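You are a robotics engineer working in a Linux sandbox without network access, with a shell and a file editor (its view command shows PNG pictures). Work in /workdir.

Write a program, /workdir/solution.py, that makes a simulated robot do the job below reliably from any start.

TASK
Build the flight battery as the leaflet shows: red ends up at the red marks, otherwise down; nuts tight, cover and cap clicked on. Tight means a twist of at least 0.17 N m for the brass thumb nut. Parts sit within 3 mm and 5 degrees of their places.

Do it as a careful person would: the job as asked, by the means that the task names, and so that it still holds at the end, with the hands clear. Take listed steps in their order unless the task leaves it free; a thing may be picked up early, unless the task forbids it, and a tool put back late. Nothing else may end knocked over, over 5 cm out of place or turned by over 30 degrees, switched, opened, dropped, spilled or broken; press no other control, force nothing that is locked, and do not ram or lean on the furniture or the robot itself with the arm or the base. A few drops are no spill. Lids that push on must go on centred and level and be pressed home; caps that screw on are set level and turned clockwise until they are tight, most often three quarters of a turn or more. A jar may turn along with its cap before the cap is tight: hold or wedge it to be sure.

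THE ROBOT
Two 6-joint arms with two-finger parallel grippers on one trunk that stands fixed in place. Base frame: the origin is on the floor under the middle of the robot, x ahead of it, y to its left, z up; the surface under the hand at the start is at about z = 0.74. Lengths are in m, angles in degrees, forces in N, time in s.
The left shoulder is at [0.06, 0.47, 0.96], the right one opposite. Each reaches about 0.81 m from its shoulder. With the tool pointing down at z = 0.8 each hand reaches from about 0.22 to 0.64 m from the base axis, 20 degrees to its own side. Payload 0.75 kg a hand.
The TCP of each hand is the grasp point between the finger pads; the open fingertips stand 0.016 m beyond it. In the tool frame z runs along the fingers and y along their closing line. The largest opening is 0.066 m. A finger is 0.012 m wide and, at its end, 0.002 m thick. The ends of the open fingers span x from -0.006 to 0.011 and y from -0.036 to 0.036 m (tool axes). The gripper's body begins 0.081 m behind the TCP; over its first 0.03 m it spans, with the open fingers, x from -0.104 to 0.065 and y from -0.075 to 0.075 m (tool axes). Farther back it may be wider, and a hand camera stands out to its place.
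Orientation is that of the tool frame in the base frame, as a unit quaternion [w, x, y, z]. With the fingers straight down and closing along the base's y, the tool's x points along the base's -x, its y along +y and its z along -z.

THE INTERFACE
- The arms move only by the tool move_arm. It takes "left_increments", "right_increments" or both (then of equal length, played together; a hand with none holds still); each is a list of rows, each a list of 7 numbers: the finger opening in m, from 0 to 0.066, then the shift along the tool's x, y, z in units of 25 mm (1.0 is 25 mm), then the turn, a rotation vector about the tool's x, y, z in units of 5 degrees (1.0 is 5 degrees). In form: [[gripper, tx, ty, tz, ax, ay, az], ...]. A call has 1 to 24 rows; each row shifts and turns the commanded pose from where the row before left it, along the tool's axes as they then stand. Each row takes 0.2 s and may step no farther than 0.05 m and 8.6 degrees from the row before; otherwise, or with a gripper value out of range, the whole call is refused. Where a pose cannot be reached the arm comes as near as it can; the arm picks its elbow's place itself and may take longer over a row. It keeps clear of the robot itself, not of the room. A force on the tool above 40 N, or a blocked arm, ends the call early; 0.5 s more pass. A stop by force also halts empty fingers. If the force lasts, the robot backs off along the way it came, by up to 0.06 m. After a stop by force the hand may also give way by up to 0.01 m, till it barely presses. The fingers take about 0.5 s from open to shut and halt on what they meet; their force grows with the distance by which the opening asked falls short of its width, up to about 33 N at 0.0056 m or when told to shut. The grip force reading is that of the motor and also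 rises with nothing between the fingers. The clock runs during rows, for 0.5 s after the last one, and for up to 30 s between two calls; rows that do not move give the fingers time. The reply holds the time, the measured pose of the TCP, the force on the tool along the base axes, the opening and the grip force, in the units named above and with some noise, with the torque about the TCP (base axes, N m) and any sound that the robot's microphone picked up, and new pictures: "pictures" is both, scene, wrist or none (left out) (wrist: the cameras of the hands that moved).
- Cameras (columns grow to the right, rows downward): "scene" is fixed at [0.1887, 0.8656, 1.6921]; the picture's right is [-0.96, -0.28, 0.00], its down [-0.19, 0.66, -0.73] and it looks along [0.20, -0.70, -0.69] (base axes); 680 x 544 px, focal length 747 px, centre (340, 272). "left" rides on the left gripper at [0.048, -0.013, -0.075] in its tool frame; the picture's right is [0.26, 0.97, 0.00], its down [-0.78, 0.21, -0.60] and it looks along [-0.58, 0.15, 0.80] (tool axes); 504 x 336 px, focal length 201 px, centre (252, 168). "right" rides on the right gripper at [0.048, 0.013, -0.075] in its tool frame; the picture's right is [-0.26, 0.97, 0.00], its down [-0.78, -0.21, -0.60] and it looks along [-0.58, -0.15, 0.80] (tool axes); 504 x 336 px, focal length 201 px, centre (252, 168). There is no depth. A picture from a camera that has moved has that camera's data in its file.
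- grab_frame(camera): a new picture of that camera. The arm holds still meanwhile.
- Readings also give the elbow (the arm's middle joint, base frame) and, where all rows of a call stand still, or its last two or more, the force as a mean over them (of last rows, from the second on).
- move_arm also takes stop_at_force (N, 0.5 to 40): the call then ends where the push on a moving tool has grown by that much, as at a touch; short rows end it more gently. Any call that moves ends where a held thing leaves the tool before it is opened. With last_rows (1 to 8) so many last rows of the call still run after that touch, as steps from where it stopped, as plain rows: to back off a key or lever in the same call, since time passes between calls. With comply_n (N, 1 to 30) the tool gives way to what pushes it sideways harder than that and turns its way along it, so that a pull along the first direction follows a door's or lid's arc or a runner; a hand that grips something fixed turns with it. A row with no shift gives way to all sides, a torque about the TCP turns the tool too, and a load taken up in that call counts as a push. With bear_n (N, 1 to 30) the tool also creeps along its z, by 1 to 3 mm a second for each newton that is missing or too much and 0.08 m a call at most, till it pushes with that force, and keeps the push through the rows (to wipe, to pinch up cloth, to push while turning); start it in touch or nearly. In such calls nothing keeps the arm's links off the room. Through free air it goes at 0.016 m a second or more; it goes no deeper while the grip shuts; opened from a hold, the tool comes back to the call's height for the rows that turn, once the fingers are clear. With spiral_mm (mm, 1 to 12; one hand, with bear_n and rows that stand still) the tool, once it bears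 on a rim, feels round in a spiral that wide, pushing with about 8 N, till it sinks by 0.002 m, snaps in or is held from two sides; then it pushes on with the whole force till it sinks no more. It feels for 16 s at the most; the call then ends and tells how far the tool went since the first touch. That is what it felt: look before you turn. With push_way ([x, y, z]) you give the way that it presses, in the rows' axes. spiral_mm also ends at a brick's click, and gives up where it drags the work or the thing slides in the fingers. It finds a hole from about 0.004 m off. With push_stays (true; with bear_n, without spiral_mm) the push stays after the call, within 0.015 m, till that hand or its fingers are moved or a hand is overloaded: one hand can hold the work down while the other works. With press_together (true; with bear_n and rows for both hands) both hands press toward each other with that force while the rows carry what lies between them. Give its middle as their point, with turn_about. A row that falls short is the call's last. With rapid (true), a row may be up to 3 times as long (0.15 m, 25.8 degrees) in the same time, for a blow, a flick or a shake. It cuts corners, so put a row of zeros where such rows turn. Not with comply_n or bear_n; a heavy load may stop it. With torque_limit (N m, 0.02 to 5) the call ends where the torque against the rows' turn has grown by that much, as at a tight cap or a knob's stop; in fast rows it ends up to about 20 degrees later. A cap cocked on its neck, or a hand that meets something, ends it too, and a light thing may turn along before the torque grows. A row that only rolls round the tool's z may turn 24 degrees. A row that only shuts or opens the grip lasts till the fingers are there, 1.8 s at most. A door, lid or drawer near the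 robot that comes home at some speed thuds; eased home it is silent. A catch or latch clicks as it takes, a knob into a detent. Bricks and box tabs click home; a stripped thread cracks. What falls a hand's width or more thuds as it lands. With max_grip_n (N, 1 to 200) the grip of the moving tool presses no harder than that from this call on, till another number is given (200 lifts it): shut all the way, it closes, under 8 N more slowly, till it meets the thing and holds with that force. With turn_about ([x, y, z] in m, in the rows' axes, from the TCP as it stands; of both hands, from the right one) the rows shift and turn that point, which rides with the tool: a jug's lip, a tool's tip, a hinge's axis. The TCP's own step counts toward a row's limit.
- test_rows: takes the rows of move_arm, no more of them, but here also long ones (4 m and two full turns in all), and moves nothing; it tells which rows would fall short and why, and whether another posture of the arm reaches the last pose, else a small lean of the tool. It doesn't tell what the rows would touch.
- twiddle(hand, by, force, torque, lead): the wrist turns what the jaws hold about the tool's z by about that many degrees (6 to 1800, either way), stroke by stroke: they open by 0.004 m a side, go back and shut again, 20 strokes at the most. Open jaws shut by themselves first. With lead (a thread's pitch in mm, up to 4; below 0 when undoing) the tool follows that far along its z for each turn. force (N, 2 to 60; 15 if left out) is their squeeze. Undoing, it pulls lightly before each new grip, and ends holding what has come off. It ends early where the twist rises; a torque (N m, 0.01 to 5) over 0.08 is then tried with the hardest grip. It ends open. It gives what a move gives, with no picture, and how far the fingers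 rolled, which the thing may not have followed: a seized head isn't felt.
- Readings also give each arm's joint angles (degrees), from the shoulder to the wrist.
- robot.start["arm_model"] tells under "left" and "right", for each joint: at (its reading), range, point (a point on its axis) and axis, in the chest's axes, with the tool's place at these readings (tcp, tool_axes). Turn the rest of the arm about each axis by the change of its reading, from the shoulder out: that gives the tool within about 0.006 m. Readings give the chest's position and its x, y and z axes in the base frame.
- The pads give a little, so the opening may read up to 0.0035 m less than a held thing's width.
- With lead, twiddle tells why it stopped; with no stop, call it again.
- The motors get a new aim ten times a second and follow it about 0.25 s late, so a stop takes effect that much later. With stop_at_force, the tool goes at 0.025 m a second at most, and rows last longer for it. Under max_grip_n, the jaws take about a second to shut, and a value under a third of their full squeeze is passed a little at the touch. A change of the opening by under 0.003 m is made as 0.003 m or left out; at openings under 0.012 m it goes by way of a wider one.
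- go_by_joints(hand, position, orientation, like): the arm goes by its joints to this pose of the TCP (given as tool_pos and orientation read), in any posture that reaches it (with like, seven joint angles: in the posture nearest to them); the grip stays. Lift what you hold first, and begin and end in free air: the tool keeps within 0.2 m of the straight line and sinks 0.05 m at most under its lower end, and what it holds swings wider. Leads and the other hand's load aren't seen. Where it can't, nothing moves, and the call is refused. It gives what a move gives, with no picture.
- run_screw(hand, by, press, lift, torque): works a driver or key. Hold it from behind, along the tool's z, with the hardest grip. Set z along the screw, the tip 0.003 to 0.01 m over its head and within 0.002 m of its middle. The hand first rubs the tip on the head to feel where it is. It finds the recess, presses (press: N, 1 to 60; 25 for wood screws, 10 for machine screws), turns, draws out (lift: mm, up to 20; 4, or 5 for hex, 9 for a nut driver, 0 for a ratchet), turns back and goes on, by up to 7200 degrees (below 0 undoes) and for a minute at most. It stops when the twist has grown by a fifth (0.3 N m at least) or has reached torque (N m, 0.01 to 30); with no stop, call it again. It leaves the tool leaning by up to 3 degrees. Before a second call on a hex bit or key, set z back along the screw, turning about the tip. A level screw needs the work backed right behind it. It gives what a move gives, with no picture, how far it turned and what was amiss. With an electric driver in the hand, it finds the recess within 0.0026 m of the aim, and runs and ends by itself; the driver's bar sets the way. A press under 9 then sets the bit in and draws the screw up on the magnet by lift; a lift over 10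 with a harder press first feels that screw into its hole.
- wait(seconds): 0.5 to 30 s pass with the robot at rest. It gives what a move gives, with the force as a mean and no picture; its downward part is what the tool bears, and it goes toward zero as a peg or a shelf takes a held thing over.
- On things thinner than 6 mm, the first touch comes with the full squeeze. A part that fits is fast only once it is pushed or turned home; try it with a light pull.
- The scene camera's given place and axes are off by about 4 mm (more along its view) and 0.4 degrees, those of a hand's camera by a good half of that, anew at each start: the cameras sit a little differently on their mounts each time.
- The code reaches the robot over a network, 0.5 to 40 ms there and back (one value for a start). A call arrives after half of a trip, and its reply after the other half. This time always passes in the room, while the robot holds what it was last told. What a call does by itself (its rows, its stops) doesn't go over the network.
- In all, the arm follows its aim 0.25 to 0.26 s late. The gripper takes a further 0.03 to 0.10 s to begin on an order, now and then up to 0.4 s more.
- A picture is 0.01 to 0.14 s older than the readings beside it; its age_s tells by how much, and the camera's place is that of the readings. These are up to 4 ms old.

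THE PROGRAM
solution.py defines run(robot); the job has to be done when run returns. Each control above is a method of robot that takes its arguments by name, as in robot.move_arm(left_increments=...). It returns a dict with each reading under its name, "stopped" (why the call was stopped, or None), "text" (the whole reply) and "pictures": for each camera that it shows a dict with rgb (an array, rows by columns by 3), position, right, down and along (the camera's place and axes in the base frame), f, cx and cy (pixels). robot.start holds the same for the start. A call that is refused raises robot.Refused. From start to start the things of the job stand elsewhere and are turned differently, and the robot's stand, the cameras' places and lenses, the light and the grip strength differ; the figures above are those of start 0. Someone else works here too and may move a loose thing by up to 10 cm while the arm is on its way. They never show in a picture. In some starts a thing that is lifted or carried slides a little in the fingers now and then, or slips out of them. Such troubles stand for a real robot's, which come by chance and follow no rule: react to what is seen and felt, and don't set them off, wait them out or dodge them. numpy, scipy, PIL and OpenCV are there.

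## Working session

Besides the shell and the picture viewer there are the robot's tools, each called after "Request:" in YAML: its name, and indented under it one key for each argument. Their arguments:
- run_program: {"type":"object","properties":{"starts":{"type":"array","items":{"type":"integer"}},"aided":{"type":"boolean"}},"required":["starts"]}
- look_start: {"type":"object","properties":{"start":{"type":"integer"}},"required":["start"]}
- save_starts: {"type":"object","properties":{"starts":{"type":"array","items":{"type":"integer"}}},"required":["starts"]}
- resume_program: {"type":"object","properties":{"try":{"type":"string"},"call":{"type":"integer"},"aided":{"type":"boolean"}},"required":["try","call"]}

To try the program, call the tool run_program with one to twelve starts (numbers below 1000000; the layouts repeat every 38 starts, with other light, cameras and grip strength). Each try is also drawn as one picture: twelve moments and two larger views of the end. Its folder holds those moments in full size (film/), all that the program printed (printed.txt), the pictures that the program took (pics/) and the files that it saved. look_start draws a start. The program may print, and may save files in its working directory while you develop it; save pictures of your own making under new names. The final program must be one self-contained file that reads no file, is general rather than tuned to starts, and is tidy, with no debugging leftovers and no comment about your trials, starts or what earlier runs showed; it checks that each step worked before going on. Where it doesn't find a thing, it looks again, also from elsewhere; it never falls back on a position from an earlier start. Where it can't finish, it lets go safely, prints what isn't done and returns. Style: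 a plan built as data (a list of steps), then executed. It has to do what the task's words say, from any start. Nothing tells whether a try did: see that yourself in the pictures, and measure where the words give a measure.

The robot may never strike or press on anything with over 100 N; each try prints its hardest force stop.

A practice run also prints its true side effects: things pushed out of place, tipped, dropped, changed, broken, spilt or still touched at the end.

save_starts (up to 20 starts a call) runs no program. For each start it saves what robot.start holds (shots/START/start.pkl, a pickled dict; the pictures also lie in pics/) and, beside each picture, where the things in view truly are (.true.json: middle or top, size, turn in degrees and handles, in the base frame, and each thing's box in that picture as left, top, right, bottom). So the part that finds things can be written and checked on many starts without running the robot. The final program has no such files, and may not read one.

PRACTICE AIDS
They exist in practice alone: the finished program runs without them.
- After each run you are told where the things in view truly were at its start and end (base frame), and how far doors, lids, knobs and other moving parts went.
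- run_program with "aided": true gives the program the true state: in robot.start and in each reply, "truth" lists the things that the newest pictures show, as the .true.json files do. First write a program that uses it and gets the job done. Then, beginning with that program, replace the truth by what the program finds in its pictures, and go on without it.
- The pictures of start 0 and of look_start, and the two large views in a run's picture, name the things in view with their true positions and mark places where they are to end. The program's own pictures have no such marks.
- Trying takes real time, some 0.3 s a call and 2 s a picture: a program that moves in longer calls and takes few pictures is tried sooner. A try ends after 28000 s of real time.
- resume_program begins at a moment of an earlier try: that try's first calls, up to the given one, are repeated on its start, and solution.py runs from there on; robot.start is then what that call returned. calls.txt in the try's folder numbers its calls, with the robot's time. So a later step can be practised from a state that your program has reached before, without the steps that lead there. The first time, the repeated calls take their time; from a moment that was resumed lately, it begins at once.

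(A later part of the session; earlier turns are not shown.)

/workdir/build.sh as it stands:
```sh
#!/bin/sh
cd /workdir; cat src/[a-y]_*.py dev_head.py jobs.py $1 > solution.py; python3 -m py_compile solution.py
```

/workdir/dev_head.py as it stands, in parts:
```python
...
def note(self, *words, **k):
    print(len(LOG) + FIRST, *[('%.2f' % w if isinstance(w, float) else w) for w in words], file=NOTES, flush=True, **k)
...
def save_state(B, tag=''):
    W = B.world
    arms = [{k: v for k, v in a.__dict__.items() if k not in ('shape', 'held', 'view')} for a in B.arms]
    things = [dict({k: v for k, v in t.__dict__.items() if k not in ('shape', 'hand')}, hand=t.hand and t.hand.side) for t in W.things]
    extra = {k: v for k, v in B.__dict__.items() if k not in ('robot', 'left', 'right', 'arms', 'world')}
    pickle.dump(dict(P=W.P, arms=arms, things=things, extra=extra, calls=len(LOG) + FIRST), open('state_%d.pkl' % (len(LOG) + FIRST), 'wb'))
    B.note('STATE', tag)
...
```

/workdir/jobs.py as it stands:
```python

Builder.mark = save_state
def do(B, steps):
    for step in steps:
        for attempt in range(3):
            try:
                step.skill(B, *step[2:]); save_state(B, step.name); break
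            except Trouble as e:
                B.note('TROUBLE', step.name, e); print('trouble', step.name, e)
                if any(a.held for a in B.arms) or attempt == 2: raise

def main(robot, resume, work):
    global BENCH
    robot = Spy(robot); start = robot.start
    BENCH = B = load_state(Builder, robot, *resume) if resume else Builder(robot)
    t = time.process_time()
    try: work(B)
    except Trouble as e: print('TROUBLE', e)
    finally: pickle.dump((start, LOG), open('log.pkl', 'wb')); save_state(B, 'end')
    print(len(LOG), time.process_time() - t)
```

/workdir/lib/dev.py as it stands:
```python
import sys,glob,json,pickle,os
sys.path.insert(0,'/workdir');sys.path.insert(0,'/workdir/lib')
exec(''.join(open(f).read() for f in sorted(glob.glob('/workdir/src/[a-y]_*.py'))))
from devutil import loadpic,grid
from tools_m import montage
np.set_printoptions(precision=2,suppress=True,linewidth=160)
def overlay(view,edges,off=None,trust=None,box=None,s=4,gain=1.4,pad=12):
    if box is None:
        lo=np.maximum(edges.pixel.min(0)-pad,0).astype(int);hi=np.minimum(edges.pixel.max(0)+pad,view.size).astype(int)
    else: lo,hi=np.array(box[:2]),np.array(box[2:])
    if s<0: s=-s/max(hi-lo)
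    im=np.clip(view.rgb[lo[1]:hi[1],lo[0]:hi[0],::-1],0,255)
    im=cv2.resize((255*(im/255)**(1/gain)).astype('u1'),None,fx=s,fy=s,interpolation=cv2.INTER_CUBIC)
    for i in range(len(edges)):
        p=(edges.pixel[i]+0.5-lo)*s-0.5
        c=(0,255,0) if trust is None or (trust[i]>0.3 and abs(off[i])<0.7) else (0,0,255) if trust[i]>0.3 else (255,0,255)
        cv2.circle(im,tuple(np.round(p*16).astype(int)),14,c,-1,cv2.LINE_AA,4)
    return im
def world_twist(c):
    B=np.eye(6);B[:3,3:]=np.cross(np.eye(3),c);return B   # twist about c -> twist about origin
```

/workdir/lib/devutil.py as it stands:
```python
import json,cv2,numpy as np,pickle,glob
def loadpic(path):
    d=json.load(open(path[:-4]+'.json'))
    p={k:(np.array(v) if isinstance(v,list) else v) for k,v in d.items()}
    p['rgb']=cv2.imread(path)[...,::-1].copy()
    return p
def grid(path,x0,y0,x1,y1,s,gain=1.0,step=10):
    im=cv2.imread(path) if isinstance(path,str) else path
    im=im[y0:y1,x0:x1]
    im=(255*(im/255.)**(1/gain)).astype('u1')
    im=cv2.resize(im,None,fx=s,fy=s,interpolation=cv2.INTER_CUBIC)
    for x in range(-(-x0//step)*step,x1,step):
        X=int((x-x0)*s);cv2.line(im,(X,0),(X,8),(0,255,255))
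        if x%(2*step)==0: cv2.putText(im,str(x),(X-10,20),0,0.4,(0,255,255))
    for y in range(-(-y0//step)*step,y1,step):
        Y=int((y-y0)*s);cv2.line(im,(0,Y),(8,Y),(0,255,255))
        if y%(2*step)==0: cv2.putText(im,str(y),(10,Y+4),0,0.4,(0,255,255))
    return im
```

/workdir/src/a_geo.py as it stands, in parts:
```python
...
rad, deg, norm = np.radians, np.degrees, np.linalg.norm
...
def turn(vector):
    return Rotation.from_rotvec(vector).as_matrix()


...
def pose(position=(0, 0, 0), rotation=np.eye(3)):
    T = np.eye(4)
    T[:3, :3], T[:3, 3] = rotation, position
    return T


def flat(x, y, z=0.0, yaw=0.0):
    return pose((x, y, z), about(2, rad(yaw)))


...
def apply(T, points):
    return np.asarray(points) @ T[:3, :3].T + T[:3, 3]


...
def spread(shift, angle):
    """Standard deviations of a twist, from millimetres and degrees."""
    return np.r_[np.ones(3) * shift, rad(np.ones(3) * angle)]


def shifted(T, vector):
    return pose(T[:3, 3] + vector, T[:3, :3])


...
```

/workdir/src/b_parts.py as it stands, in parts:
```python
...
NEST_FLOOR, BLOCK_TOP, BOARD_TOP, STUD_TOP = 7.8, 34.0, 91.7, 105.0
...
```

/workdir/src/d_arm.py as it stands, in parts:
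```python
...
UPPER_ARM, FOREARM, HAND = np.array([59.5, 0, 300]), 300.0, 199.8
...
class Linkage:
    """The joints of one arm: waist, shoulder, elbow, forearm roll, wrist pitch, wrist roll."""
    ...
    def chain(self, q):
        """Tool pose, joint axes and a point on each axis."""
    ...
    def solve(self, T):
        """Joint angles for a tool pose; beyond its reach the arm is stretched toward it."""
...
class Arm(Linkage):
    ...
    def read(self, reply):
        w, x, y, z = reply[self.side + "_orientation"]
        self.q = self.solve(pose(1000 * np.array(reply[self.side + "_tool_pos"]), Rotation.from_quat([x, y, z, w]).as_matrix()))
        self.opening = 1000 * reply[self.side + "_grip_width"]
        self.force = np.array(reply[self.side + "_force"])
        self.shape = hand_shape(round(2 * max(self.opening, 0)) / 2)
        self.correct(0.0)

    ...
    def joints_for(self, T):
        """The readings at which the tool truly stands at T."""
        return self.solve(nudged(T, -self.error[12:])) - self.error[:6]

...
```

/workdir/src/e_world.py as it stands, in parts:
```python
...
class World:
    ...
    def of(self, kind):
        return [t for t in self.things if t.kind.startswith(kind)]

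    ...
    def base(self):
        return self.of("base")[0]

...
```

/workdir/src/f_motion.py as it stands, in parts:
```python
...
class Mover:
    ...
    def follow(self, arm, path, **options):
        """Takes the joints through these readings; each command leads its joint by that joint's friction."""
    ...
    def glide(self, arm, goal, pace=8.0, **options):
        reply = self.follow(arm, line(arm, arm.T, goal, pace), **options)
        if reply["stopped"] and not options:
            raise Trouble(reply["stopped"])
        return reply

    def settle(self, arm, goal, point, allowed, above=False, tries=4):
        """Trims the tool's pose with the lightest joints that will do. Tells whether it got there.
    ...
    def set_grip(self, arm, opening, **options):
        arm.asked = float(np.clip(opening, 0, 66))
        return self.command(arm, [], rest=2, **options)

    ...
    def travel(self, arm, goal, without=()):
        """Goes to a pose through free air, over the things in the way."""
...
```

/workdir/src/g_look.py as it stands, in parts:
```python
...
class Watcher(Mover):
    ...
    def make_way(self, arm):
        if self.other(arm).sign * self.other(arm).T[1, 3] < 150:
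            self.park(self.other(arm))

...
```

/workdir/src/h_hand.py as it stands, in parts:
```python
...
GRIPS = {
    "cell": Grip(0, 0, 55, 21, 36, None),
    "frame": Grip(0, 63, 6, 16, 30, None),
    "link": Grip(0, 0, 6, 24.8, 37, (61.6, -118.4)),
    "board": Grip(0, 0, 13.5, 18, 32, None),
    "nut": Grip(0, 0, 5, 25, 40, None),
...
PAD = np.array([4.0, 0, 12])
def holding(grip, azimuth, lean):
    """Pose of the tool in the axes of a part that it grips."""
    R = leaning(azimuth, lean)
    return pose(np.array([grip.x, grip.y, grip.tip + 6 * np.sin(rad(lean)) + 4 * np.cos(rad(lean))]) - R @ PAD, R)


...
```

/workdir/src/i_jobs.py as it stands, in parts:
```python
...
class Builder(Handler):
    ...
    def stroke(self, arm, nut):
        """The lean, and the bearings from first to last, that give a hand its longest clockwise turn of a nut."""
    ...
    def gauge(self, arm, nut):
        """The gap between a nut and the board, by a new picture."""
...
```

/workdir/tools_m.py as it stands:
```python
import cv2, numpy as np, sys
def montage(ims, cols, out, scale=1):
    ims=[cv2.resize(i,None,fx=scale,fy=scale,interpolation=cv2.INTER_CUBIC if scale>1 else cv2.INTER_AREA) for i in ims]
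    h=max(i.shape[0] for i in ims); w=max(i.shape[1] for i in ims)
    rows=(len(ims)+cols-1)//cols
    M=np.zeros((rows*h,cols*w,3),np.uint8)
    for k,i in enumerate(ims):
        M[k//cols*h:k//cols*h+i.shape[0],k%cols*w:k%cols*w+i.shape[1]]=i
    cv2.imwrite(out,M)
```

```bash
cd /workdir && sed -n 60,70p runs/034_start2/calls.txt | cut -c1-300; cat > t.py <<'E'
exec(open('lib/dev.py').read())
start, L = pickle.load(open('runs/034_start2/log.pkl','rb'))
np.set_printoptions(precision=3, suppress=True, linewidth=200)
for side,a,b in (('right',459,561),('left',575,738)):
  K = Linkage((60, 470 if side == 'left' else -470, 960)); k=side=='right'
  for name,f in dict(exact=lambda r:r, r2=lambda r:r.round(2), r3=lambda r:r.round(3), dead=lambda r: r*np.r_[np.ones(3)*(norm(r[:3])>0.01),1,1,1], dead2=lambda r: r*np.r_[np.ones(3)*(norm(r[:3])>0.02),1,1,1]).items():
    T=K.chain(L[a-401]['aims'][k])[0]
    for n in range(a+1,b+1):
        for r in L[n-401]['args'].get(side+'_increments',[]):
            r=f(np.array(r[1:])); T=T@pose(25*r[:3],turn(rad(5*r[3:])))
    print(side,name,deg(K.solve(T)-L[b-401]['aims'][k]))
print(np.array(L[553-401]['args']['right_increments']))
print(L[553-401]['o']['text'])
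E
python3 t.py
```

```text
60 116.0 s move_arm
61 116.0 s grab_frame
62 117.2 s move_arm
63 117.2 s grab_frame
64 118.3 s move_arm
65 120.3 s move_arm
66 121.4 s move_arm
67 121.4 s grab_frame
68 122.6 s move_arm
69 124.3 s move_arm
70 127.7 s move_arm
right exact [-0.  0. -0. -0.  0.  0.]
right r2 [-0.843 -3.211  5.068  2.284 -3.193 -3.143]
right r3 [-0.09   0.216 -0.511  0.053  0.364  0.111]
right dead [-0.  0. -0. -0.  0.  0.]
right dead2 [  1.125  -6.932  17.871   1.52  -10.204  -4.337]
left exact [ 0.  0. -0. -0.  0.  0.]
left r2 [ 0.783 -0.748  2.016  0.724 -1.758 -1.538]
left r3 [-0.058  0.211 -0.3    0.048  0.238 -0.187]
left dead [ 0.21   0.097  0.121 -0.023 -0.294  0.081]
left dead2 [ 1.026 -1.497  3.575  0.197 -2.31  -0.192]
[[ 0.    -0.503  0.268 -0.41   0.629 -0.189  1.378]
 [ 0.     0.014 -0.008  0.025  0.343  0.033  0.761]
 [ 0.     0.023  0.003  0.015  0.342  0.007  0.744]
 [ 0.     0.02  -0.004  0.025  0.343  0.038  0.754]
 [ 0.     0.02   0.003  0.015  0.339  0.005  0.738]
 [ 0.     0.023 -0.002  0.024  0.342  0.041  0.749]
 [ 0.     0.018  0.002  0.015  0.337  0.004  0.735]
 [ 0.     0.025 -0.001  0.023  0.341  0.043  0.743]
 [ 0.     0.017  0.002  0.014  0.337  0.004  0.732]
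 [ 0.     0.026  0.001  0.022  0.339  0.043  0.737]
 [ 0.     0.016  0.002  0.013  0.337  0.004  0.731]
 [ 0.    -0.038  0.006 -0.033  0.335  0.01   0.726]
 [ 0.    -0.048  0.007 -0.042  0.336 -0.029  0.729]
 [ 0.     0.245 -0.027  0.355  0.358  0.22   0.728]
 [ 0.     0.232 -0.037  0.348  0.38   0.178  0.726]
 [ 0.     0.037  0.006  0.027  0.679  0.043  1.445]
 [ 0.     0.035  0.008  0.023  0.675  0.042  1.436]
 [ 0.     0.032  0.01   0.019  0.669  0.041  1.425]
 [ 0.     0.029  0.013  0.015  0.663  0.04   1.411]
 [ 0.     0.024  0.017  0.011  0.653  0.039  1.388]
 [ 0.     0.     0.     0.     0.     0.     0.   ]]
time_s: 859.2
left_tool_pos: [0.3331, 0.3262, 0.984]
left_orientation: [0.057, 0.224, 0.973, -0.004]
left_force: [0.0, -0.4, 1.1]
left_wrist_torque: [0.0, 0.0, 0.02]
left_grip_width: 0.066
left_finger_force: 0.0
left_joint angles: [28.6, -11.6, 0.0, 117.8, -1.4, 67.4, 3.2]
left_elbow: [0.058, 0.4711, 1.266]
right_tool_pos: [0.5732, -0.102, 0.8618]
right_orientation: [0.18, 0.145, 0.973, -0.014]
right_force: [-14.2, -14.3, 0.1]
right_wrist_torque: [0.12, -0.06, 0.11]
right_grip_width: 0.023
right_finger_force: 27.3
right_joint angles: [40.8, 58.9, 0.0, 34.1, -17.3, 75.1, 60.4]
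right_elbow: [0.278, -0.282, 1.0639]
right joints allow a turn about the tool's z of: [110.0, -230.0]
chest position: [0.0001, 0.0, 0.9601]
chest axes: [[1.0, 0.0, -0.0001], [0.0, 1.0, 0.0], [0.0001, 0.0, 1.0]]
```

```bash
cd /workdir && cat > t.py <<'E'
exec(open('lib/dev.py').read())
start, L = pickle.load(open('runs/034_start2/log.pkl','rb'))
np.set_printoptions(precision=2, suppress=True, linewidth=200)
def meas(K,o,side):
    w, x, y, z = o[side + '_orientation']
    return K.solve(pose(1000 * np.array(o[side + '_tool_pos']), Rotation.from_quat([x, y, z, w]).as_matrix()))
for side,a,b in (('right',459,561),('left',575,738)):
  K = Linkage((60, 470 if side == 'left' else -470, 960)); k=side=='right'
  for n in range(a,b+1):
    l=L[n-401]
    if l['name']=='move_arm' and len(l['args'].get(side+'_increments',[]))>10:
        q=meas(K,l['o'],side); dt=l['o']['time_s']-L[n-402]['o']['time_s']-.5-.2*len(l['args'][side+'_increments'])
        if 'torque_limit' in l['args']: print(n,'extra %.1f'%dt,end=' ')
        else: print(n, 'extra %.1f'%dt, deg(q-l['aims'][k]), (K.chain(q)[0]-K.chain(l['aims'][k])[0])[:3,3])
  H=dict(after=lambda t,w: pose(turn(w)@t,turn(w)), mid=lambda t,w: pose(turn(w/2)@t,turn(w)), euler=lambda t,w: pose(t,Rotation.from_euler('xyz',w).as_matrix()))
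  for name,f in H.items():
    T=K.chain(L[a-401]['aims'][k])[0]
    for n in range(a+1,b+1):
        for r in L[n-401]['args'].get(side+'_increments',[]):
            r=np.array(r[1:]); T=T@f(25*r[:3],rad(5*r[3:]))
    print(side,name,deg(K.solve(T)-L[b-401]['aims'][k]))
E
python3 t.py
```

```text
464 extra 0.1 466 extra 0.1 [ 0.4   1.03  0.38 -0.43 -0.02  0.39] [ -4.22   1.34 -14.38]
469 extra 1.0 471 extra -0.0 [ 0.35  1.11  0.07 -0.49  0.48  0.88] [ -4.65   0.5  -13.79]
474 extra 0.9 476 extra 0.0 [ 0.41  1.65 -0.76 -0.5   0.68  0.81] [ -4.01   1.54 -14.92]
479 extra 0.1 481 extra -0.0 [ 0.37  0.28  1.98 -0.24 -0.51  0.24] [ -6.29   0.36 -15.  ]
485 extra 0.0 487 extra 0.1 [ 0.36  0.07  2.28 -0.18 -0.69  0.12] [ -6.35   0.26 -14.25]
491 extra 0.1 493 extra 0.0 [ 0.55  0.03  2.18 -0.38 -0.35  0.54] [ -8.1    1.18 -13.75]
497 extra 0.1 499 extra 0.0 [ 0.51 -0.03  2.36 -0.23 -0.58  0.14] [ -7.73   1.24 -13.8 ]
503 extra 0.0 505 extra 0.0 [ 0.56 -0.18  2.4  -0.43 -0.44  0.37] [ -8.16   1.02 -12.81]
509 extra 0.1 511 extra 0.0 [ 0.68  0.14  1.91 -0.57 -0.16  0.79] [ -8.62   1.91 -13.73]
515 extra 1.6 517 extra -0.0 [ 0.66 -0.08  2.26 -0.39 -0.32  0.53] [ -8.96   2.01 -13.12]
521 extra 0.0 523 extra 0.0 [ 0.61 -0.68  3.45 -0.17 -1.08 -0.1 ] [ -9.18   1.74 -12.72]
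527 extra 0.1 529 extra 0.0 [ 0.74 -0.39  3.04 -0.53 -1.3   0.31] [ -8.     2.59 -13.93]
535 extra 0.9 537 extra 0.0 [ 0.74 -0.48  2.97 -0.47 -0.87  0.2 ] [ -9.19   2.42 -12.69]
541 extra 0.1 543 extra 0.0 [ 0.71 -0.87  3.72 -0.57 -1.25  0.25] [ -9.3    1.45 -12.77]
547 extra 0.0 549 extra -0.0 [ 0.78 -1.17  4.43 -0.52 -1.97 -0.11] [ -9.24   2.2  -13.22]
553 extra 1.7 555 extra 0.0 [ 0.7  -1.17  4.21 -0.56 -1.6  -0.2 ] [ -9.23   1.32 -12.19]
559 extra 0.8 561 extra 0.0 [ 0.81 -1.15  4.22 -0.53 -1.82 -0.07] [ -9.27   2.57 -12.23]
right after [  1.33   9.43 -19.66  -1.07   8.57   5.83]
right mid [ 0.69  2.73 -5.81 -0.46  2.45  2.06]
right euler [  0.5   14.45 -19.66   4.7   54.22  22.58]
577 extra 0.0 579 extra -0.0 [ 0.34  1.31 -0.24 -0.54  0.71  0.87] [ -0.22   4.99 -15.4 ]
582 extra 0.5 584 extra 0.1 [ 0.25  1.32 -0.35 -0.32  0.93  0.53] [ -0.64   4.91 -14.76]
587 extra 0.4 589 extra -0.0 [ 0.29  1.36 -0.41 -0.67  0.96  0.81] [ -0.99   4.68 -15.36]
592 extra 0.5 594 extra -0.0 [ 0.33  1.64 -0.94 -0.76  1.13  1.09] [ -0.3    4.42 -15.46]
597 extra 0.8 599 extra 0.2 [ 0.35  1.49 -0.82 -0.85  1.05  1.13] [ -0.24   4.39 -14.52]
602 extra 0.5 604 extra 0.1 [ 0.35  1.27 -0.35 -0.47  0.82  0.77] [  0.07   5.21 -14.2 ]
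607 extra 0.4 609 extra 0.1 [ 0.3   1.24 -0.41 -0.58  0.98  0.84] [ -0.65   4.87 -13.88]
612 extra 0.4 614 extra 0.0 [ 0.28  1.44 -0.98 -0.6   1.38  1.07] [ -0.38   4.75 -12.9 ]
617 extra 0.9 619 extra -0.0 [ 0.26  1.43 -0.94 -0.8   1.35  1.07] [ -1.05   4.15 -13.29]
622 extra 1.3 624 extra 0.1 [ 0.22  1.66 -1.44 -0.64  1.61  1.11] [ -0.59   3.96 -12.82]
627 extra 0.8 629 extra 0.0 [ 0.39  1.6  -1.3  -0.76  1.36  1.26] [  0.65   4.84 -12.86]
632 extra 1.3 634 extra -0.0 [ 0.31  1.82 -1.96 -0.93  1.94  1.61] [ -0.12   4.13 -12.05]
639 extra -0.0 641 extra -0.0 [ 0.36  2.14 -2.46 -1.04  1.99  1.62] [  0.7    3.78 -12.75]
644 extra 0.4 646 extra 0.1 [ 0.37  1.96 -2.13 -0.92  1.98  1.44] [  0.57   4.59 -12.51]
649 extra 0.7 651 extra -0.0 [ 0.28  0.67  0.37 -0.48  0.63  0.67] [ -1.19   5.08 -11.76]
655 extra 0.4 657 extra 0.0 [ 0.41  1.41 -1.38 -1.31  1.61  1.56] [ -0.42   4.32 -11.25]
662 extra 0.5 664 extra -0.0 [ 0.27  1.8  -2.2  -1.11  2.18  1.63] [ -0.62   3.58 -10.7 ]
668 extra 0.1 670 extra -0.0 [ 0.29  1.64 -1.86 -1.08  2.    1.53] [ -0.66   3.94 -10.92]
675 extra 0.8 677 extra -0.0 [ 0.34  1.56 -1.77 -1.07  2.    1.48] [ -0.4    4.47 -10.45]
683 extra 0.4 685 extra 0.0 [ 0.34  1.68 -1.97 -1.12  2.04  1.66] [ -0.18   4.24 -10.67]
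689 extra 0.5 691 extra 0.1 [ 0.39  0.94 -0.59 -1.14  1.22  1.58] [ -0.82   4.66 -10.21]
698 extra 0.8 700 extra 0.1 [ 0.4   1.29 -1.46 -1.13  1.87  1.41] [-0.18  5.04 -9.32]
705 extra 0.5 707 extra 0.1 [ 0.25  1.41 -1.61 -0.97  1.95  1.49] [-0.91  4.01 -9.61]
712 extra 0.8 714 extra 0.1 [ 0.25  1.13 -1.19 -1.11  1.75  1.57] [-1.54  3.86 -9.11]
721 extra 0.0 723 extra 0.1 [ 0.19  1.4  -1.76 -0.88  2.22  1.38] [-1.32  4.05 -8.75]
728 extra 0.0 730 extra 0.1 [ 0.3   1.31 -1.53 -1.09  2.01  1.55] [-0.95  4.45 -9.19]
736 extra 0.4 738 extra -0.0 [ 0.24  1.11 -1.32 -1.18  1.88  1.73] [-1.63  3.68 -8.19]
left after [  1.72  11.6  -24.19  -3.43  10.26   8.22]
left mid [  0.89  11.79 -24.19  -3.04  10.47   7.36]
left euler [  2.93  23.74 -24.19  38.39 103.47  85.61]
```

```bash
cd /workdir && cat > ex.py <<'E'
def truth(B, arm, y):
    o = B.robot.grab_frame(camera=arm.side)
    T = o.get('truth')
    if not hasattr(B, 'shown'): B.shown = 1; B.note(str(T)[:900])
    items = T if isinstance(T, list) else [x for v in T.values() for x in (v if isinstance(v, list) else [v])]
    return [{k: v for k, v in t.items() if k not in ('name', 'size', 'box', 'size_m')} for t in items if isinstance(t, dict) and 'brass' in str(t) and abs(t['middle'][1] * 1000 + 30 - y) < 10]
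def extra(r): return [x for x in r['text'].split('\n') if not x.startswith(('left', 'right', 'chest', 'time', 'truth'))]
def probe(B, arm, y, strokes):
    W, grip = B.world, GRIPS['nut']
    nut = min(W.of("nut"), key=lambda t: norm(t.T[:3, 3] - apply(W.base.T, (0, y, BOARD_TOP))))
    B.make_way(arm)
    lean, bearings = B.stroke(arm, nut)
    tool = lambda az, rise=0.0: flat(*nut.T[:3, 3] + rise * Z) @ holding(grip, az, lean)
    for k in range(strokes):
        arm.aim_known = False
        B.set_grip(arm, 36); B.travel(arm, tool(bearings[0], 28)); B.gauge(arm, nut); B.glide(arm, tool(bearings[0], 2), 4)
        B.settle(arm, tool(bearings[0], 0.5), PAD, spread((1.5, 1.5, 2), 3))
        save_state(B, 'before grip')
        B.set_grip(arm, 0); B.note('grip', truth(B, arm, y))
        crack = False
        for az in np.linspace(bearings[0], bearings[-1], 9)[1:]:
            r = B.follow(arm, [arm.joints_for(tool(a, -0.5)) for a in (az + 8, az + 4, az)], rest=3)
            B.note('az %.1f %.1f' % (az, deg(np.arctan2(arm.T[1, 2], arm.T[0, 2]))), r[arm.side + '_wrist_torque'], r[arm.side + '_finger_force'], deg(arm.q - arm.aim), extra(r), truth(B, arm, y))
            crack |= 'crack' in r['text']
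        B.set_grip(arm, 34); B.note('open', truth(B, arm, y)); B.glide(arm, shifted(arm.T, 28 * Z), 6)
        if crack: break
def work(B):
    probe(B, B.right, -63, 8)
    probe(B, B.left, 63, 3)
def run(robot): main(robot, ('034', 746), work)
E
./build.sh ex.py; python3 - <<'E'
import json,glob
f=glob.glob('/workdir/shots/0/pics/*scene*.true.json')[0]; print(open(f).read()[:700])
E
```

```text
{"time_s": 0.0, "things": [{"name": "round cell", "centre": [0.47, 0.285, 0.781], "size": [0.021, 0.021, 0.07], "yaw": 112.0, "tilt": 0, "foot_top_z": [0.746, 0.816], "box": [256, 414, 273, 448]}, {"name": "round cell", "centre": [0.517, 0.304, 0.781], "size": [0.021, 0.021, 0.07], "yaw": 112.0, "tilt": 0, "foot_top_z": [0.746, 0.816], "box": [220, 417, 239, 451]}, {"name": "round cell", "centre": [0.489, 0.239, 0.781], "size": [0.021, 0.021, 0.07], "yaw": 112.0, "tilt": 180, "foot_top_z": [0.746, 0.816], "box": [255, 386, 272, 417]}, {"name": "round cell", "centre": [0.536, 0.257, 0.781], "size": [0.021, 0.021, 0.07], "yaw": 112.0, "tilt": 0, "foot_top_z": [0.746, 0.816], "box": [221, 389, 
```

```bash
cd /workdir && python3 - <<'E'
s=open('ex.py').read()
a=s.index("    items ="); b=s.index("def extra")
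s=s[:a]+'''    try:
        items = T if isinstance(T, list) else T['things']
        return [(t['yaw'], t['centre'][2], t['tilt']) for t in items if 'brass' in t['name'] and abs(t['centre'][1] * 1000 + 30 - y) < 10]
    except Exception as e: return str(T)[:2000]
'''+s[b:]
open('ex.py','w').write(s)
E
./build.sh ex.py
```

```text
(no output)
```

Request:
resume_program:
  try: "034_start2"
  call: 746
  aided: true

```text
start 2: the program ran to its end; ended at 1527 s after 313 calls; force stops 0; side effects: none; picture: runs/035_start2/film.png
truly, at the start (base frame, m): round cell middle [0.403, 0.189, 0.781], turned 65.0 degrees; round cell middle [0.449, 0.168, 0.781], turned 65.0 degrees; round cell middle [0.382, 0.144, 0.781], turned 65.0 degrees; round cell middle [0.428, 0.123, 0.781], turned 65.0 degrees; round cell middle [0.361, 0.098, 0.781], turned 65.0 degrees; round cell middle [0.407, 0.077, 0.781], turned 65.0 degrees; round cell middle [0.34, 0.053, 0.781], turned 65.0 degrees; round cell middle [0.386, 0.032, 0.781], turned 65.0 degrees; link frame middle [0.559, 0.229, 0.748], turned -72.0 degrees; copper link middle [0.407, -0.064, 0.746], turned -61.0 degrees; copper link middle [0.457, -0.132, 0.746], turned -71.0 degrees; copper link middle [0.431, -0.231, 0.746], turned -69.0 degrees; copper link middle [0.467, -0.279, 0.746], turned -74.0 degrees; balance board middle [0.559, -0.25, 0.756], turned -94.0 degrees; brass thumb nut middle [0.474, -0.384, 0.747], turned -99.0 degrees; brass thumb nut middle [0.541, -0.4, 0.747], turned -98.0 degrees
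truly, at the end (base frame, m): round cell middle [0.563, 0.007, 0.786], turned -176.0 degrees; round cell middle [0.562, -0.017, 0.786], turned 150.0 degrees; round cell middle [0.588, 0.007, 0.786], turned 148.0 degrees; link frame middle [0.575, -0.03, 0.829], turned -91.0 degrees; balance board middle [0.575, -0.03, 0.854], turned -91.0 degrees; brass thumb nut middle [0.575, 0.033, 0.847], turned -55.0 degrees; brass thumb nut middle [0.575, -0.093, 0.847], turned 58.0 degrees; battery cover middle [0.645, -0.236, 0.78], turned -83.0 degrees; connector cap middle [0.742, -0.385, 0.747], turned -97.0 degrees; battery base middle [0.575, -0.03, 0.799], turned -90.0 degrees; battery leaflet middle [0.807, -0.017, 0.873], turned -90.0 degrees; cell holder middle [0.395, 0.111, 0.751], turned -115.0 degrees; thumb nut middle [0.47, -0.478, 0.749], turned -90.0 degrees; thumb nut middle [0.528, -0.478, 0.749], turned -90.0 degrees; thumb nut middle [0.47, -0.535, 0.749], turned -90.0 degrees; thumb nut middle [0.528, -0.535, 0.749], turned -90.0 degrees
313 6.415989865
```

```bash
cd /workdir; grep -E "az |grip|open" runs/035_start2/notes.txt | grep -v STATE | cut -c1-170 | awk 'NR<=62 || NR>=81'
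```

```text
758 grip [(166.0, 0.848, 0)]
760 az 75.0 74.6 [0.05, 0.19, 0.17] 27.30 [-0.26  2.63 -0.32 -0.18  0.49 -0.12] [] [(152.0, 0.848, 0)]
762 az 62.0 61.6 [0.08, 0.23, 0.12] 27.10 [-0.31  2.37  0.17  0.13 -0.05 -0.48] [] [(139.0, 0.848, 0)]
764 az 49.0 48.8 [0.04, 0.18, 0.13] 27.30 [-0.32  2.47 -0.09  0.07  0.2  -0.2 ] [] [(125.0, 0.848, 0)]
766 az 36.0 35.8 [0.21, -0.07, 0.12] 26.80 [-0.28  2.19  0.27 -0.    0.07  0.03] [] [(112.0, 0.848, 0)]
768 az 23.0 22.8 [0.25, -0.07, 0.11] 27.20 [-0.32  0.66  0.45  0.03  0.2  -0.12] [] [(98.0, 0.848, 0)]
770 az 10.0 10.1 [0.16, -0.06, 0.1] 27.30 [-0.32  0.38  1.09 -0.08 -0.46 -0.17] [] [(85.0, 0.848, 0)]
772 az -3.0 -2.7 [0.05, -0.07, 0.14] 26.80 [-0.42  0.4   1.05  0.18 -0.32 -0.18] [] [(72.0, 0.848, 0)]
774 az -16.0 -16.5 [0.22, -0.11, 0.14] 27.30 [-0.39  1.   -0.16  0.09  0.6  -0.1 ] [] [(57.0, 0.848, 0)]
776 open [(57.0, 0.848, 0)]
784 grip [(58.0, 0.848, 0)]
786 az 75.0 74.9 [0.04, 0.31, 0.18] 27.40 [-0.33  2.36  0.36  0.03  0.22 -0.53] [] [(50.0, 0.848, 0)]
788 az 62.0 61.8 [0.02, 0.21, 0.16] 27.00 [-0.34  2.13  0.77  0.15 -0.15 -0.53] [] [(37.0, 0.848, 0)]
790 az 49.0 48.5 [0.03, 0.27, 0.14] 27.00 [-0.3   2.    0.99 -0.02 -0.48 -0.2 ] [] [(24.0, 0.848, 0)]
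792 az 36.0 35.9 [0.1, -0.07, 0.09] 27.20 [-0.31  2.41 -0.06  0.08  0.58 -0.42] [] [(12.0, 0.848, 0)]
794 az 23.0 23.2 [0.3, 0.08, 0.11] 27.70 [-0.34  0.41  1.06  0.25 -0.11 -0.4 ] [] [(-1.0, 0.848, 0)]
796 az 10.0 10.2 [0.26, 0.05, 0.17] 27.00 [-0.32  0.4   1.19  0.17 -0.29 -0.3 ] [] [(-14.0, 0.848, 0)]
798 az -3.0 -2.6 [-0.01, 0.06, 0.16] 27.20 [-0.34  0.25  1.45  0.24 -0.48 -0.22] [] [(-27.0, 0.848, 0)]
800 az -16.0 -16.3 [0.35, -0.06, 0.13] 26.70 [-0.31  0.67  0.67  0.19  0.15 -0.41] [] [(-39.0, 0.848, 0)]
802 open [(-39.0, 0.848, 0)]
810 grip [(-39.0, 0.848, 0)]
812 az 75.0 74.4 [0.04, 0.16, 0.11] 27.00 [-0.19  2.24  0.74 -0.08 -0.29 -0.18] [] [(-48.0, 0.848, 0)]
814 az 62.0 61.7 [0.09, 0.2, 0.14] 27.10 [-0.17  2.45  0.18 -0.08  0.17 -0.36] [] [(-53.0, 0.848, 0)]
816 az 49.0 48.6 [0.07, 0.18, 0.14] 26.70 [-0.23  2.44  0.18 -0.1   0.09 -0.01] [] [(-66.0, 0.848, 0)]
818 az 36.0 36.0 [0.24, -0.08, 0.09] 27.10 [-0.32  2.39  0.18  0.14  0.05 -0.35] [] [(-79.0, 0.848, 0)]
820 az 23.0 23.2 [0.25, 0.07, 0.1] 27.20 [-0.32  0.45  1.16  0.15 -0.45 -0.48] [] [(-91.0, 0.848, 1)]
822 az 10.0 9.7 [0.34, -0.02, 0.15] 26.90 [-0.34  0.64  0.81 -0.06 -0.15  0.06] [] [(-104.0, 0.847, 0)]
824 az -3.0 -2.9 [0.34, -0.02, 0.16] 27.20 [-0.38  0.46  1.18 -0.03 -0.49  0.01] [] [(-117.0, 0.847, 0)]
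826 az -16.0 -15.1 [-0.01, 0.06, 0.17] 26.80 [-0.57  0.04  1.95  0.51 -0.93 -0.7 ] [] [(-129.0, 0.847, 0)]
828 open [(-129.0, 0.847, 0)]
838 grip [(-129.0, 0.847, 0)]
840 az 75.0 74.7 [0.01, 0.18, 0.17] 27.10 [-0.33  2.15  0.8   0.33 -0.36 -0.74] [] [(-130.0, 0.847, 0)]
842 az 62.0 61.6 [0.04, 0.13, 0.21] 27.10 [-0.22  2.52 -0.17 -0.29  0.53 -0.2 ] [] [(-142.0, 0.847, 0)]
844 az 49.0 48.6 [0.0, 0.22, 0.16] 27.00 [-0.25  2.26  0.41 -0.03 -0.09 -0.28] [] [(-155.0, 0.847, 0)]
846 az 36.0 35.5 [0.17, 0.07, 0.13] 27.00 [-0.24  2.35  0.01 -0.19  0.42  0.02] [] [(-168.0, 0.847, 0)]
848 az 23.0 23.2 [0.15, -0.12, 0.18] 27.20 [-0.39  0.59  0.7   0.24 -0.05 -0.51] [] [(180.0, 0.847, 0)]
850 az 10.0 9.9 [0.19, 0.02, 0.17] 27.50 [-0.33  0.51  0.93 -0.09 -0.27 -0.16] [] [(167.0, 0.847, 0)]
852 az -3.0 -2.9 [0.14, -0.06, 0.2] 27.50 [-0.37  0.47  1.    0.09 -0.25 -0.2 ] [] [(154.0, 0.847, 0)]
854 az -16.0 -15.4 [0.01, 0.09, 0.24] 27.10 [-0.38 -0.16  2.32  0.05 -1.09 -0.43] [] [(142.0, 0.847, 0)]
856 open [(142.0, 0.847, 0)]
867 grip [(142.0, 0.847, 0)]
869 az 75.0 74.7 [0.06, 0.03, 0.2] 26.80 [-0.24  2.57 -0.17 -0.19  0.47 -0.28] [] [(141.0, 0.847, 0)]
871 az 62.0 61.4 [0.05, 0.18, 0.22] 27.30 [-0.23  2.23  0.46 -0.07 -0.1  -0.29] [] [(128.0, 0.847, 0)]
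873 az 49.0 48.8 [-0.01, 0.24, 0.22] 27.00 [-0.28  2.48 -0.08 -0.02  0.35 -0.43] [] [(116.0, 0.847, 0)]
875 az 36.0 36.0 [0.09, 0.17, 0.24] 27.00 [-0.34  2.27  0.29  0.14 -0.01 -0.54] [] [(103.0, 0.847, 0)]
877 az 23.0 23.0 [0.22, -0.12, 0.27] 26.90 [-0.36  0.64  0.61  0.16  0.07 -0.71] [] [(91.0, 0.847, 0)]
879 az 10.0 10.3 [-0.01, -0.09, 0.25] 26.70 [-0.38  0.39  1.21  0.01 -0.61 -0.59] [] [(78.0, 0.847, 0)]
881 az -3.0 -2.7 [0.04, -0.07, 0.29] 27.20 [-0.35  0.15  1.67 -0.09 -0.76 -0.28] [] [(65.0, 0.847, 0)]
883 az -16.0 -16.0 [0.14, -0.07, 0.52] 27.20 [-0.35  0.39  1.23  0.04 -0.33 -0.73] [] [(57.0, 0.847, 0)]
885 open [(58.0, 0.847, 0)]
897 grip [(58.0, 0.847, 0)]
899 az 75.0 74.5 [-0.12, 0.01, 0.55] 27.00 [-0.2   2.23  0.93  0.03 -0.46 -1.35] [] [(57.0, 0.847, 0)]
901 az 62.0 62.4 [0.03, 0.11, 0.34] 27.00 [-0.39  2.29  0.71  0.43 -0.11 -1.3 ] [] [(57.0, 0.847, 0)]
903 az 49.0 49.1 [0.03, 0.16, 0.19] 27.10 [-0.34  2.36  0.45  0.2   0.09 -0.62] [] [(58.0, 0.847, 0)]
905 az 36.0 36.3 [0.11, 0.03, 0.28] 27.20 [-0.39  2.23  0.58  0.32 -0.12 -1.07] [] [(57.0, 0.847, 0)]
907 az 23.0 22.6 [0.04, 0.08, 0.39] 27.70 [-0.25  0.35  1.39 -0.09 -0.21 -0.49] [] [(57.0, 0.847, 0)]
909 az 10.0 9.7 [0.13, -0.02, 0.26] 26.60 [-0.3   0.67  0.74  0.35  0.4  -0.62] [] [(57.0, 0.847, 0)]
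911 az -3.0 -3.1 [0.24, -0.03, 0.05] 26.80 [-0.22  0.21  1.77  0.02 -0.55 -0.09] [] [(58.0, 0.847, 0)]
913 az -16.0 -16.6 [0.1, 0.04, 0.48] 26.80 [-0.27  0.58  1.13  0.09 -0.07 -0.82] [] [(57.0, 0.847, 0)]
915 open [(58.0, 0.847, 0)]
927 grip [(58.0, 0.847, 0)]
929 az 75.0 74.8 [0.07, 0.13, 0.5] 27.00 [-0.26  2.44  0.77 -0.19 -0.12 -1.2 ] [] [(57.0, 0.847, 0)]
987 grip [(-54.0, 0.847, 0)]
989 az -7.5 -7.7 [0.12, 0.01, 0.42] 27.10 [-0.15  2.55 -0.03 -0.42  0.29 -0.15] [] [(-54.0, 0.847, 0)]
991 az -19.0 -18.7 [0.12, 0.0, 0.23] 26.60 [-0.31  2.54 -0.09  0.15  0.59 -0.28] [] [(-54.0, 0.847, 0)]
993 az -30.5 -30.7 [0.25, 0.03, 0.21] 26.90 [-0.2   2.48  0.04 -0.22  0.32  0.14] [] [(-54.0, 0.847, 0)]
995 az -42.0 -42.1 [-0.06, -0.21, 0.3] 27.10 [-0.21  2.33  0.29 -0.11  0.28 -0.18] [] [(-54.0, 0.847, 0)]
997 az -53.5 -53.4 [0.0, -0.16, 0.28] 27.00 [-0.2   0.38  1.32 -0.01 -0.26 -0.13] [] [(-54.0, 0.847, 0)]
999 az -65.0 -65.0 [0.11, -0.22, 0.14] 26.80 [-0.21  0.5   1.06  0.25 -0.02 -0.23] [] [(-54.0, 0.847, 0)]
1001 az -76.5 -76.3 [0.04, -0.12, 0.37] 27.10 [-0.14  0.28  1.63 -0.07 -0.52 -0.19] [] [(-54.0, 0.847, 0)]
1003 az -88.0 -88.0 [0.03, 0.08, 0.33] 27.10 [-0.16  0.74  0.75  0.16 -0.01 -0.85] [] [(-55.0, 0.847, 0)]
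1005 open [(-55.0, 0.847, 0)]
1015 grip [(-55.0, 0.847, 1)]
1017 az -7.5 -7.4 [0.1, -0.02, 0.36] 26.50 [-0.28  2.32  0.28  0.25  0.28 -0.92] [] [(-55.0, 0.847, 0)]
1019 az -19.0 -18.8 [0.12, 0.04, 0.17] 27.20 [-0.31  2.31  0.22  0.41  0.26 -0.52] [] [(-55.0, 0.847, 0)]
1021 az -30.5 -30.3 [0.19, 0.04, 0.22] 27.00 [-0.28  2.35  0.1   0.43  0.31 -0.61] [] [(-55.0, 0.847, 0)]
1023 az -42.0 -42.1 [-0.08, -0.13, 0.34] 27.10 [-0.22  2.45 -0.18 -0.07  0.45 -0.45] [] [(-55.0, 0.847, 0)]
1025 az -53.5 -53.4 [-0.01, -0.18, 0.24] 27.20 [-0.31  0.55  0.83  0.21 -0.14 -0.71] [] [(-55.0, 0.847, 0)]
1027 az -65.0 -65.2 [0.1, -0.2, 0.11] 27.10 [-0.21  0.63  0.64  0.17  0.29 -0.15] [] [(-55.0, 0.847, 0)]
1029 az -76.5 -76.1 [-0.01, -0.06, 0.37] 26.80 [-0.3   0.46  1.08  0.36 -0.33 -0.79] [] [(-55.0, 0.847, 0)]
1031 az -88.0 -88.4 [-0.03, -0.01, 0.38] 26.80 [-0.18  1.15 -0.2   0.22  0.62 -1.08] [] [(-55.0, 0.847, 0)]
1033 open [(-55.0, 0.847, 0)]
1040 grip [(-55.0, 0.847, 0)]
1042 az -7.5 -7.8 [0.08, 0.0, 0.34] 27.00 [-0.26  2.36  0.16  0.17 -0.   -0.67] [] [(-55.0, 0.847, 0)]
1044 az -19.0 -19.0 [0.15, 0.01, 0.2] 27.20 [-0.32  2.41 -0.06  0.26  0.36 -0.5 ] [] [(-55.0, 0.847, 0)]
1046 az -30.5 -30.2 [0.25, 0.08, 0.16] 27.20 [-0.4   2.38 -0.05  0.74  0.37 -1.06] [] [(-55.0, 0.847, 0)]
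1048 az -42.0 -41.9 [0.15, 0.03, 0.34] 27.30 [-0.34  2.48 -0.24  0.32  0.26 -0.96] [] [(-55.0, 0.847, 0)]
1050 az -53.5 -53.5 [-0.01, -0.18, 0.23] 26.80 [-0.32  0.67  0.44  0.31  0.25 -0.77] [] [(-55.0, 0.847, 0)]
1052 az -65.0 -65.1 [-0.08, -0.1, 0.14] 27.30 [-0.28  0.6   0.66  0.12  0.16 -0.09] [] [(-55.0, 0.847, 0)]
1054 az -76.5 -76.5 [0.04, -0.13, 0.28] 26.40 [-0.25  0.51  0.96  0.   -0.13 -0.39] [] [(-55.0, 0.847, 0)]
1056 az -88.0 -87.6 [0.01, -0.04, 0.46] 26.90 [-0.33  0.32  1.42 -0.01 -0.69 -0.42] [] [(-55.0, 0.847, 0)]
1058 open [(-55.0, 0.847, 0)]
```

```bash
cd /workdir && cat > t.py <<'E'
exec(open('lib/dev.py').read())
np.set_printoptions(precision=2, suppress=True, linewidth=200)
for run in ('035_start2','029_start2','029_start4','028_start0','027_start0'):
  start, L = pickle.load(open('runs/%s/log.pkl'%run,'rb'))
  for side in ('left','right'):
    K = Linkage((60, 470 if side == 'left' else -470, 960)); k=side=='right'
    A=[];T_=[];N=[];ff=[]
    for n,l in enumerate(L):
        o=l['o']
        if l['name']!='move_arm' or side+'_increments' not in l['args'] or o['stopped'] or any(l['args'][side+'_increments'][-1][1:]): continue
        w, x, y, z = o[side + '_orientation']
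        q=K.solve(pose(1000 * np.array(o[side + '_tool_pos']), Rotation.from_quat([x, y, z, w]).as_matrix()))
        T,axes,piv=K.chain(q)
        tau=np.cross(axes,T[:3,3]-piv)@np.array(o[side+'_force'])/1000+axes@np.array(o[side+'_wrist_torque'])
        out=norm((apply(T,(0,0,-HAND))-K.shoulder)[:2]); lev=axes[3:5]@np.cross(Z,T[:3,2])
        sag=rad([0,0.0027*out,0.55,*(0.28*lev),0])
        A.append(l['aims'][k]-q+sag);T_.append(tau);N.append(n); ff.append(o[side+'_finger_force'])
    if len(A)<30: continue
    A=np.array(A);T_=np.array(T_)
    dA=np.diff(A,axis=0);dT=np.diff(T_,axis=0)
    print(run,side,len(A),'grip',np.percentile(ff,90),'k',(dA*dT).sum(0)/(dA*dA).sum(0),'r',np.array([np.corrcoef(dA[:,j],dT[:,j])[0,1] for j in range(6)]))
    kk=(dA*dT).sum(0)/(dA*dA).sum(0)
    res=deg(A-T_/kk); print('   residual by quarter',*[r.mean(0) for r in np.array_split(res,4)])
E
python3 t.py
```

```text
035_start2 left 46 grip 27.2 k [-262.69  -90.22  -38.85  -20.29 -113.54   -9.57] r [-0.46 -0.62 -0.16 -0.32 -0.35 -0.51]
   residual by quarter [ 0.03  0.48  0.75  0.02  0.01 -0.44] [ 0.12  0.38  0.09  0.24 -0.02 -0.23] [ 0.    0.74  1.71  0.07  0.43 -0.13] [ 0.08  0.32 -0.06 -0.06  0.03 -0.13]
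035_start2 right 132 grip 27.3 k [-65.86  12.07  -8.14   5.52 -77.97 -12.46] r [-0.2   0.09 -0.04  0.1  -0.27 -0.6 ]
   residual by quarter [-0.41 -0.16  3.05 -0.17  0.45  0.03] [-0.48  0.   -0.46  0.08  0.25 -0.09] [-0.53 -0.65 -0.07  0.23  0.23 -0.13] [-0.45 -1.14 -0.27  0.26  0.05 -0.16]
029_start2 left 164 grip 27.270000000000003 k [ -30.6  -126.73 -173.75   -1.91  -47.74   -3.42] r [-0.16 -0.82 -0.59 -0.05 -0.22 -0.38]
   residual by quarter [-0.04  0.3   0.41 -3.74  0.24 -0.07] [ 0.18 -0.05  0.59  0.46 -0.05  0.28] [ 0.03  0.19  0.56  0.63  0.34 -0.25] [-0.18  0.1   0.68  1.65  0.17  0.21]
029_start2 right 77 grip 27.34 k [ -26.3   -87.59 -245.8   -21.61 -128.94   -1.97] r [-0.13 -0.62 -0.69 -0.41 -0.29 -0.24]
   residual by quarter [ 0.73  0.34  0.05  0.03  0.12 -0.14] [-0.12  0.09  0.11  0.37  0.14 -0.37] [ 0.66  0.46  0.27 -0.43  0.28 -0.55] [ 0.23  0.32 -0.04  0.18  0.14 -0.4 ]
029_start4 left 160 grip 33.2 k [ -10.58 -110.7  -173.95   -5.27  -63.28   -6.36] r [-0.05 -0.79 -0.58 -0.11 -0.25 -0.49]
   residual by quarter [-2.39  0.62  0.14  0.46  0.59 -0.18] [ 1.78  0.23  0.45 -0.08  0.14  0.06] [-0.49  0.24  0.34  0.14  0.09  0.06] [ 0.21  0.27  0.03 -0.39  0.17  0.06]
029_start4 right 98 grip 33.230000000000004 k [ -17.38  -54.46 -201.69   -5.54  -14.85   -4.38] r [-0.08 -0.42 -0.69 -0.15 -0.04 -0.44]
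   residual by quarter [ 0.16  0.26  0.14  0.57  0.55 -0.02] [ 0.55  0.58 -0.06 -0.7   2.24 -0.1 ] [ 0.74  1.   -0.3  -0.38  3.85  0.03] [ 0.37  1.16 -0.7  -0.1   2.17  0.32]Traceback (most recent call last):
  File "/workdir/t.py", line 4, in <module>
    start, L = pickle.load(open('runs/%s/log.pkl'%run,'rb'))
                           ~~~~^^^^^^^^^^^^^^^^^^^^^^^^^^^^
FileNotFoundError: [Errno 2] No such file or directory: 'runs/028_start0/log.pkl'
```

```bash
cd /workdir && grep -nE "STATE|TROUBLE" runs/029_start4/notes.txt | sed -n 24,60p | tr '\n' ';'; echo; awk '/STATE cell 8/,/STATE link frame/' runs/029_start4/notes.txt | cut -c1-250; grep -n "cell, red" runs/029_start1/notes.txt | head -10
```

```text
164:241 STATE entered;169:247 STATE cell 8;181:261 STATE lifted;189:271 STATE entered;195:278 STATE link frame;206:292 STATE lifted;216:305 STATE entered;219:309 STATE copper link 1;227:320 STATE lifted;233:329 STATE entered;236:333 STATE copper link 2;244:344 STATE lifted;249:352 STATE entered;252:356 STATE copper link 3;260:366 STATE lifted;266:375 STATE entered;269:379 STATE copper link 4;278:391 STATE lifted;299:418 STATE entered;304:424 STATE balance board;305:424 STATE end;
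247 STATE cell 8
247 choose frame 1.13
247 post [ 548.47 -140.02  912.04] [ 520.02 -224.61  918.53] 1.00
251 seen 0.95 [640.07 256.91 740.22]
253 settle 0 -14.65 253 [ 4.68 -0.97 -0.   -0.49 -1.33  0.13]
254 settle 1 -17.36 254 [ 0.06  0.26  0.    0.01  0.08 -0.35]
255 settle 0 -2.01 255 [-0.52  0.23 -2.01 -0.15  0.35  0.22]
256 settle 1 -1.83 256 [-0.71  0.26 -1.83  0.13  0.18 -0.06]
257 settle 2 -1.94 257 [-1.02  0.27 -1.94  0.27  0.23 -0.04]
258 settle 3 -1.75 258 [-0.89  0.2  -1.75  0.41  0.01 -0.34]
259 at grip True 0.96 [ 0.84 -0.04  1.41 -0.01 -0.    0.01]
260 shut 14.70 [-0.05  0.02  1.32 -0.    0.    0.  ]
261 STATE lifted
264 watch left base True 0.60 0.75; 264 watch left frame True 0.78 0.05; 264 watch right base True 0.79 0.15; 264 watch right frame True 0.77 0.24; 264 
267 watch left base True 0.63 4.49; 267 watch left frame True 0.76 0.01; 267 watch right base True 0.79 0.13; 267 watch right frame True 0.85 0.45; 267 
267 settle 0 -11.35 267 [-0.29 -0.12  0.    0.06  0.16  0.19]
268 feel [ 0.41  1.07 -1.71] [ 0.06 -0.17 -0.05]
269 feel [-0.76  0.34 -6.62] [-0.34  0.42  0.  ]
270 feel [-1.12  0.72 -9.17] [ 0.01  0.73 -0.23]
271 feel [ -1.21   0.74 -12.84] [ 0.55  0.44 -0.63]
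271 STATE entered
272 lower [-1.19 -0.14 11.6 ] [-0.1   0.18 -0.31]
273 lower [-0.6   0.13  4.67] [-0.02  0.18 -0.11]
274 lower [ 0.01 -0.13  4.14] [-0.24  0.04 -0.01]
277 seated frame False 0.31 [0. 0. 0.] [0. 0. 0.]
278 seated frame False 0.29 [0. 0. 0.] [0. 0. 0.]
278 STATE link frame
1:23 cell, red up 0.95 True 0.99
2:23 cell, red down 0.00 True 0.92
3:23 cell, red down 0.00 True 0.67
4:23 cell, red down 0.00 True 0.80
5:23 cell, red down 0.00 True 0.74
6:23 cell, red up 0.96 True 0.89
7:23 cell, red down 0.00 None None
8:23 cell, red up 0.96 True 0.89
10:23 choose cell, red up 0.27
19:38 watch left base True 0.91 0.55; 38 watch left cell, red up True 0.91 0.92; 38 watch right base True 0.91 0.80; 38 watch right cell, red up True 0.98 1.12; 38 
```

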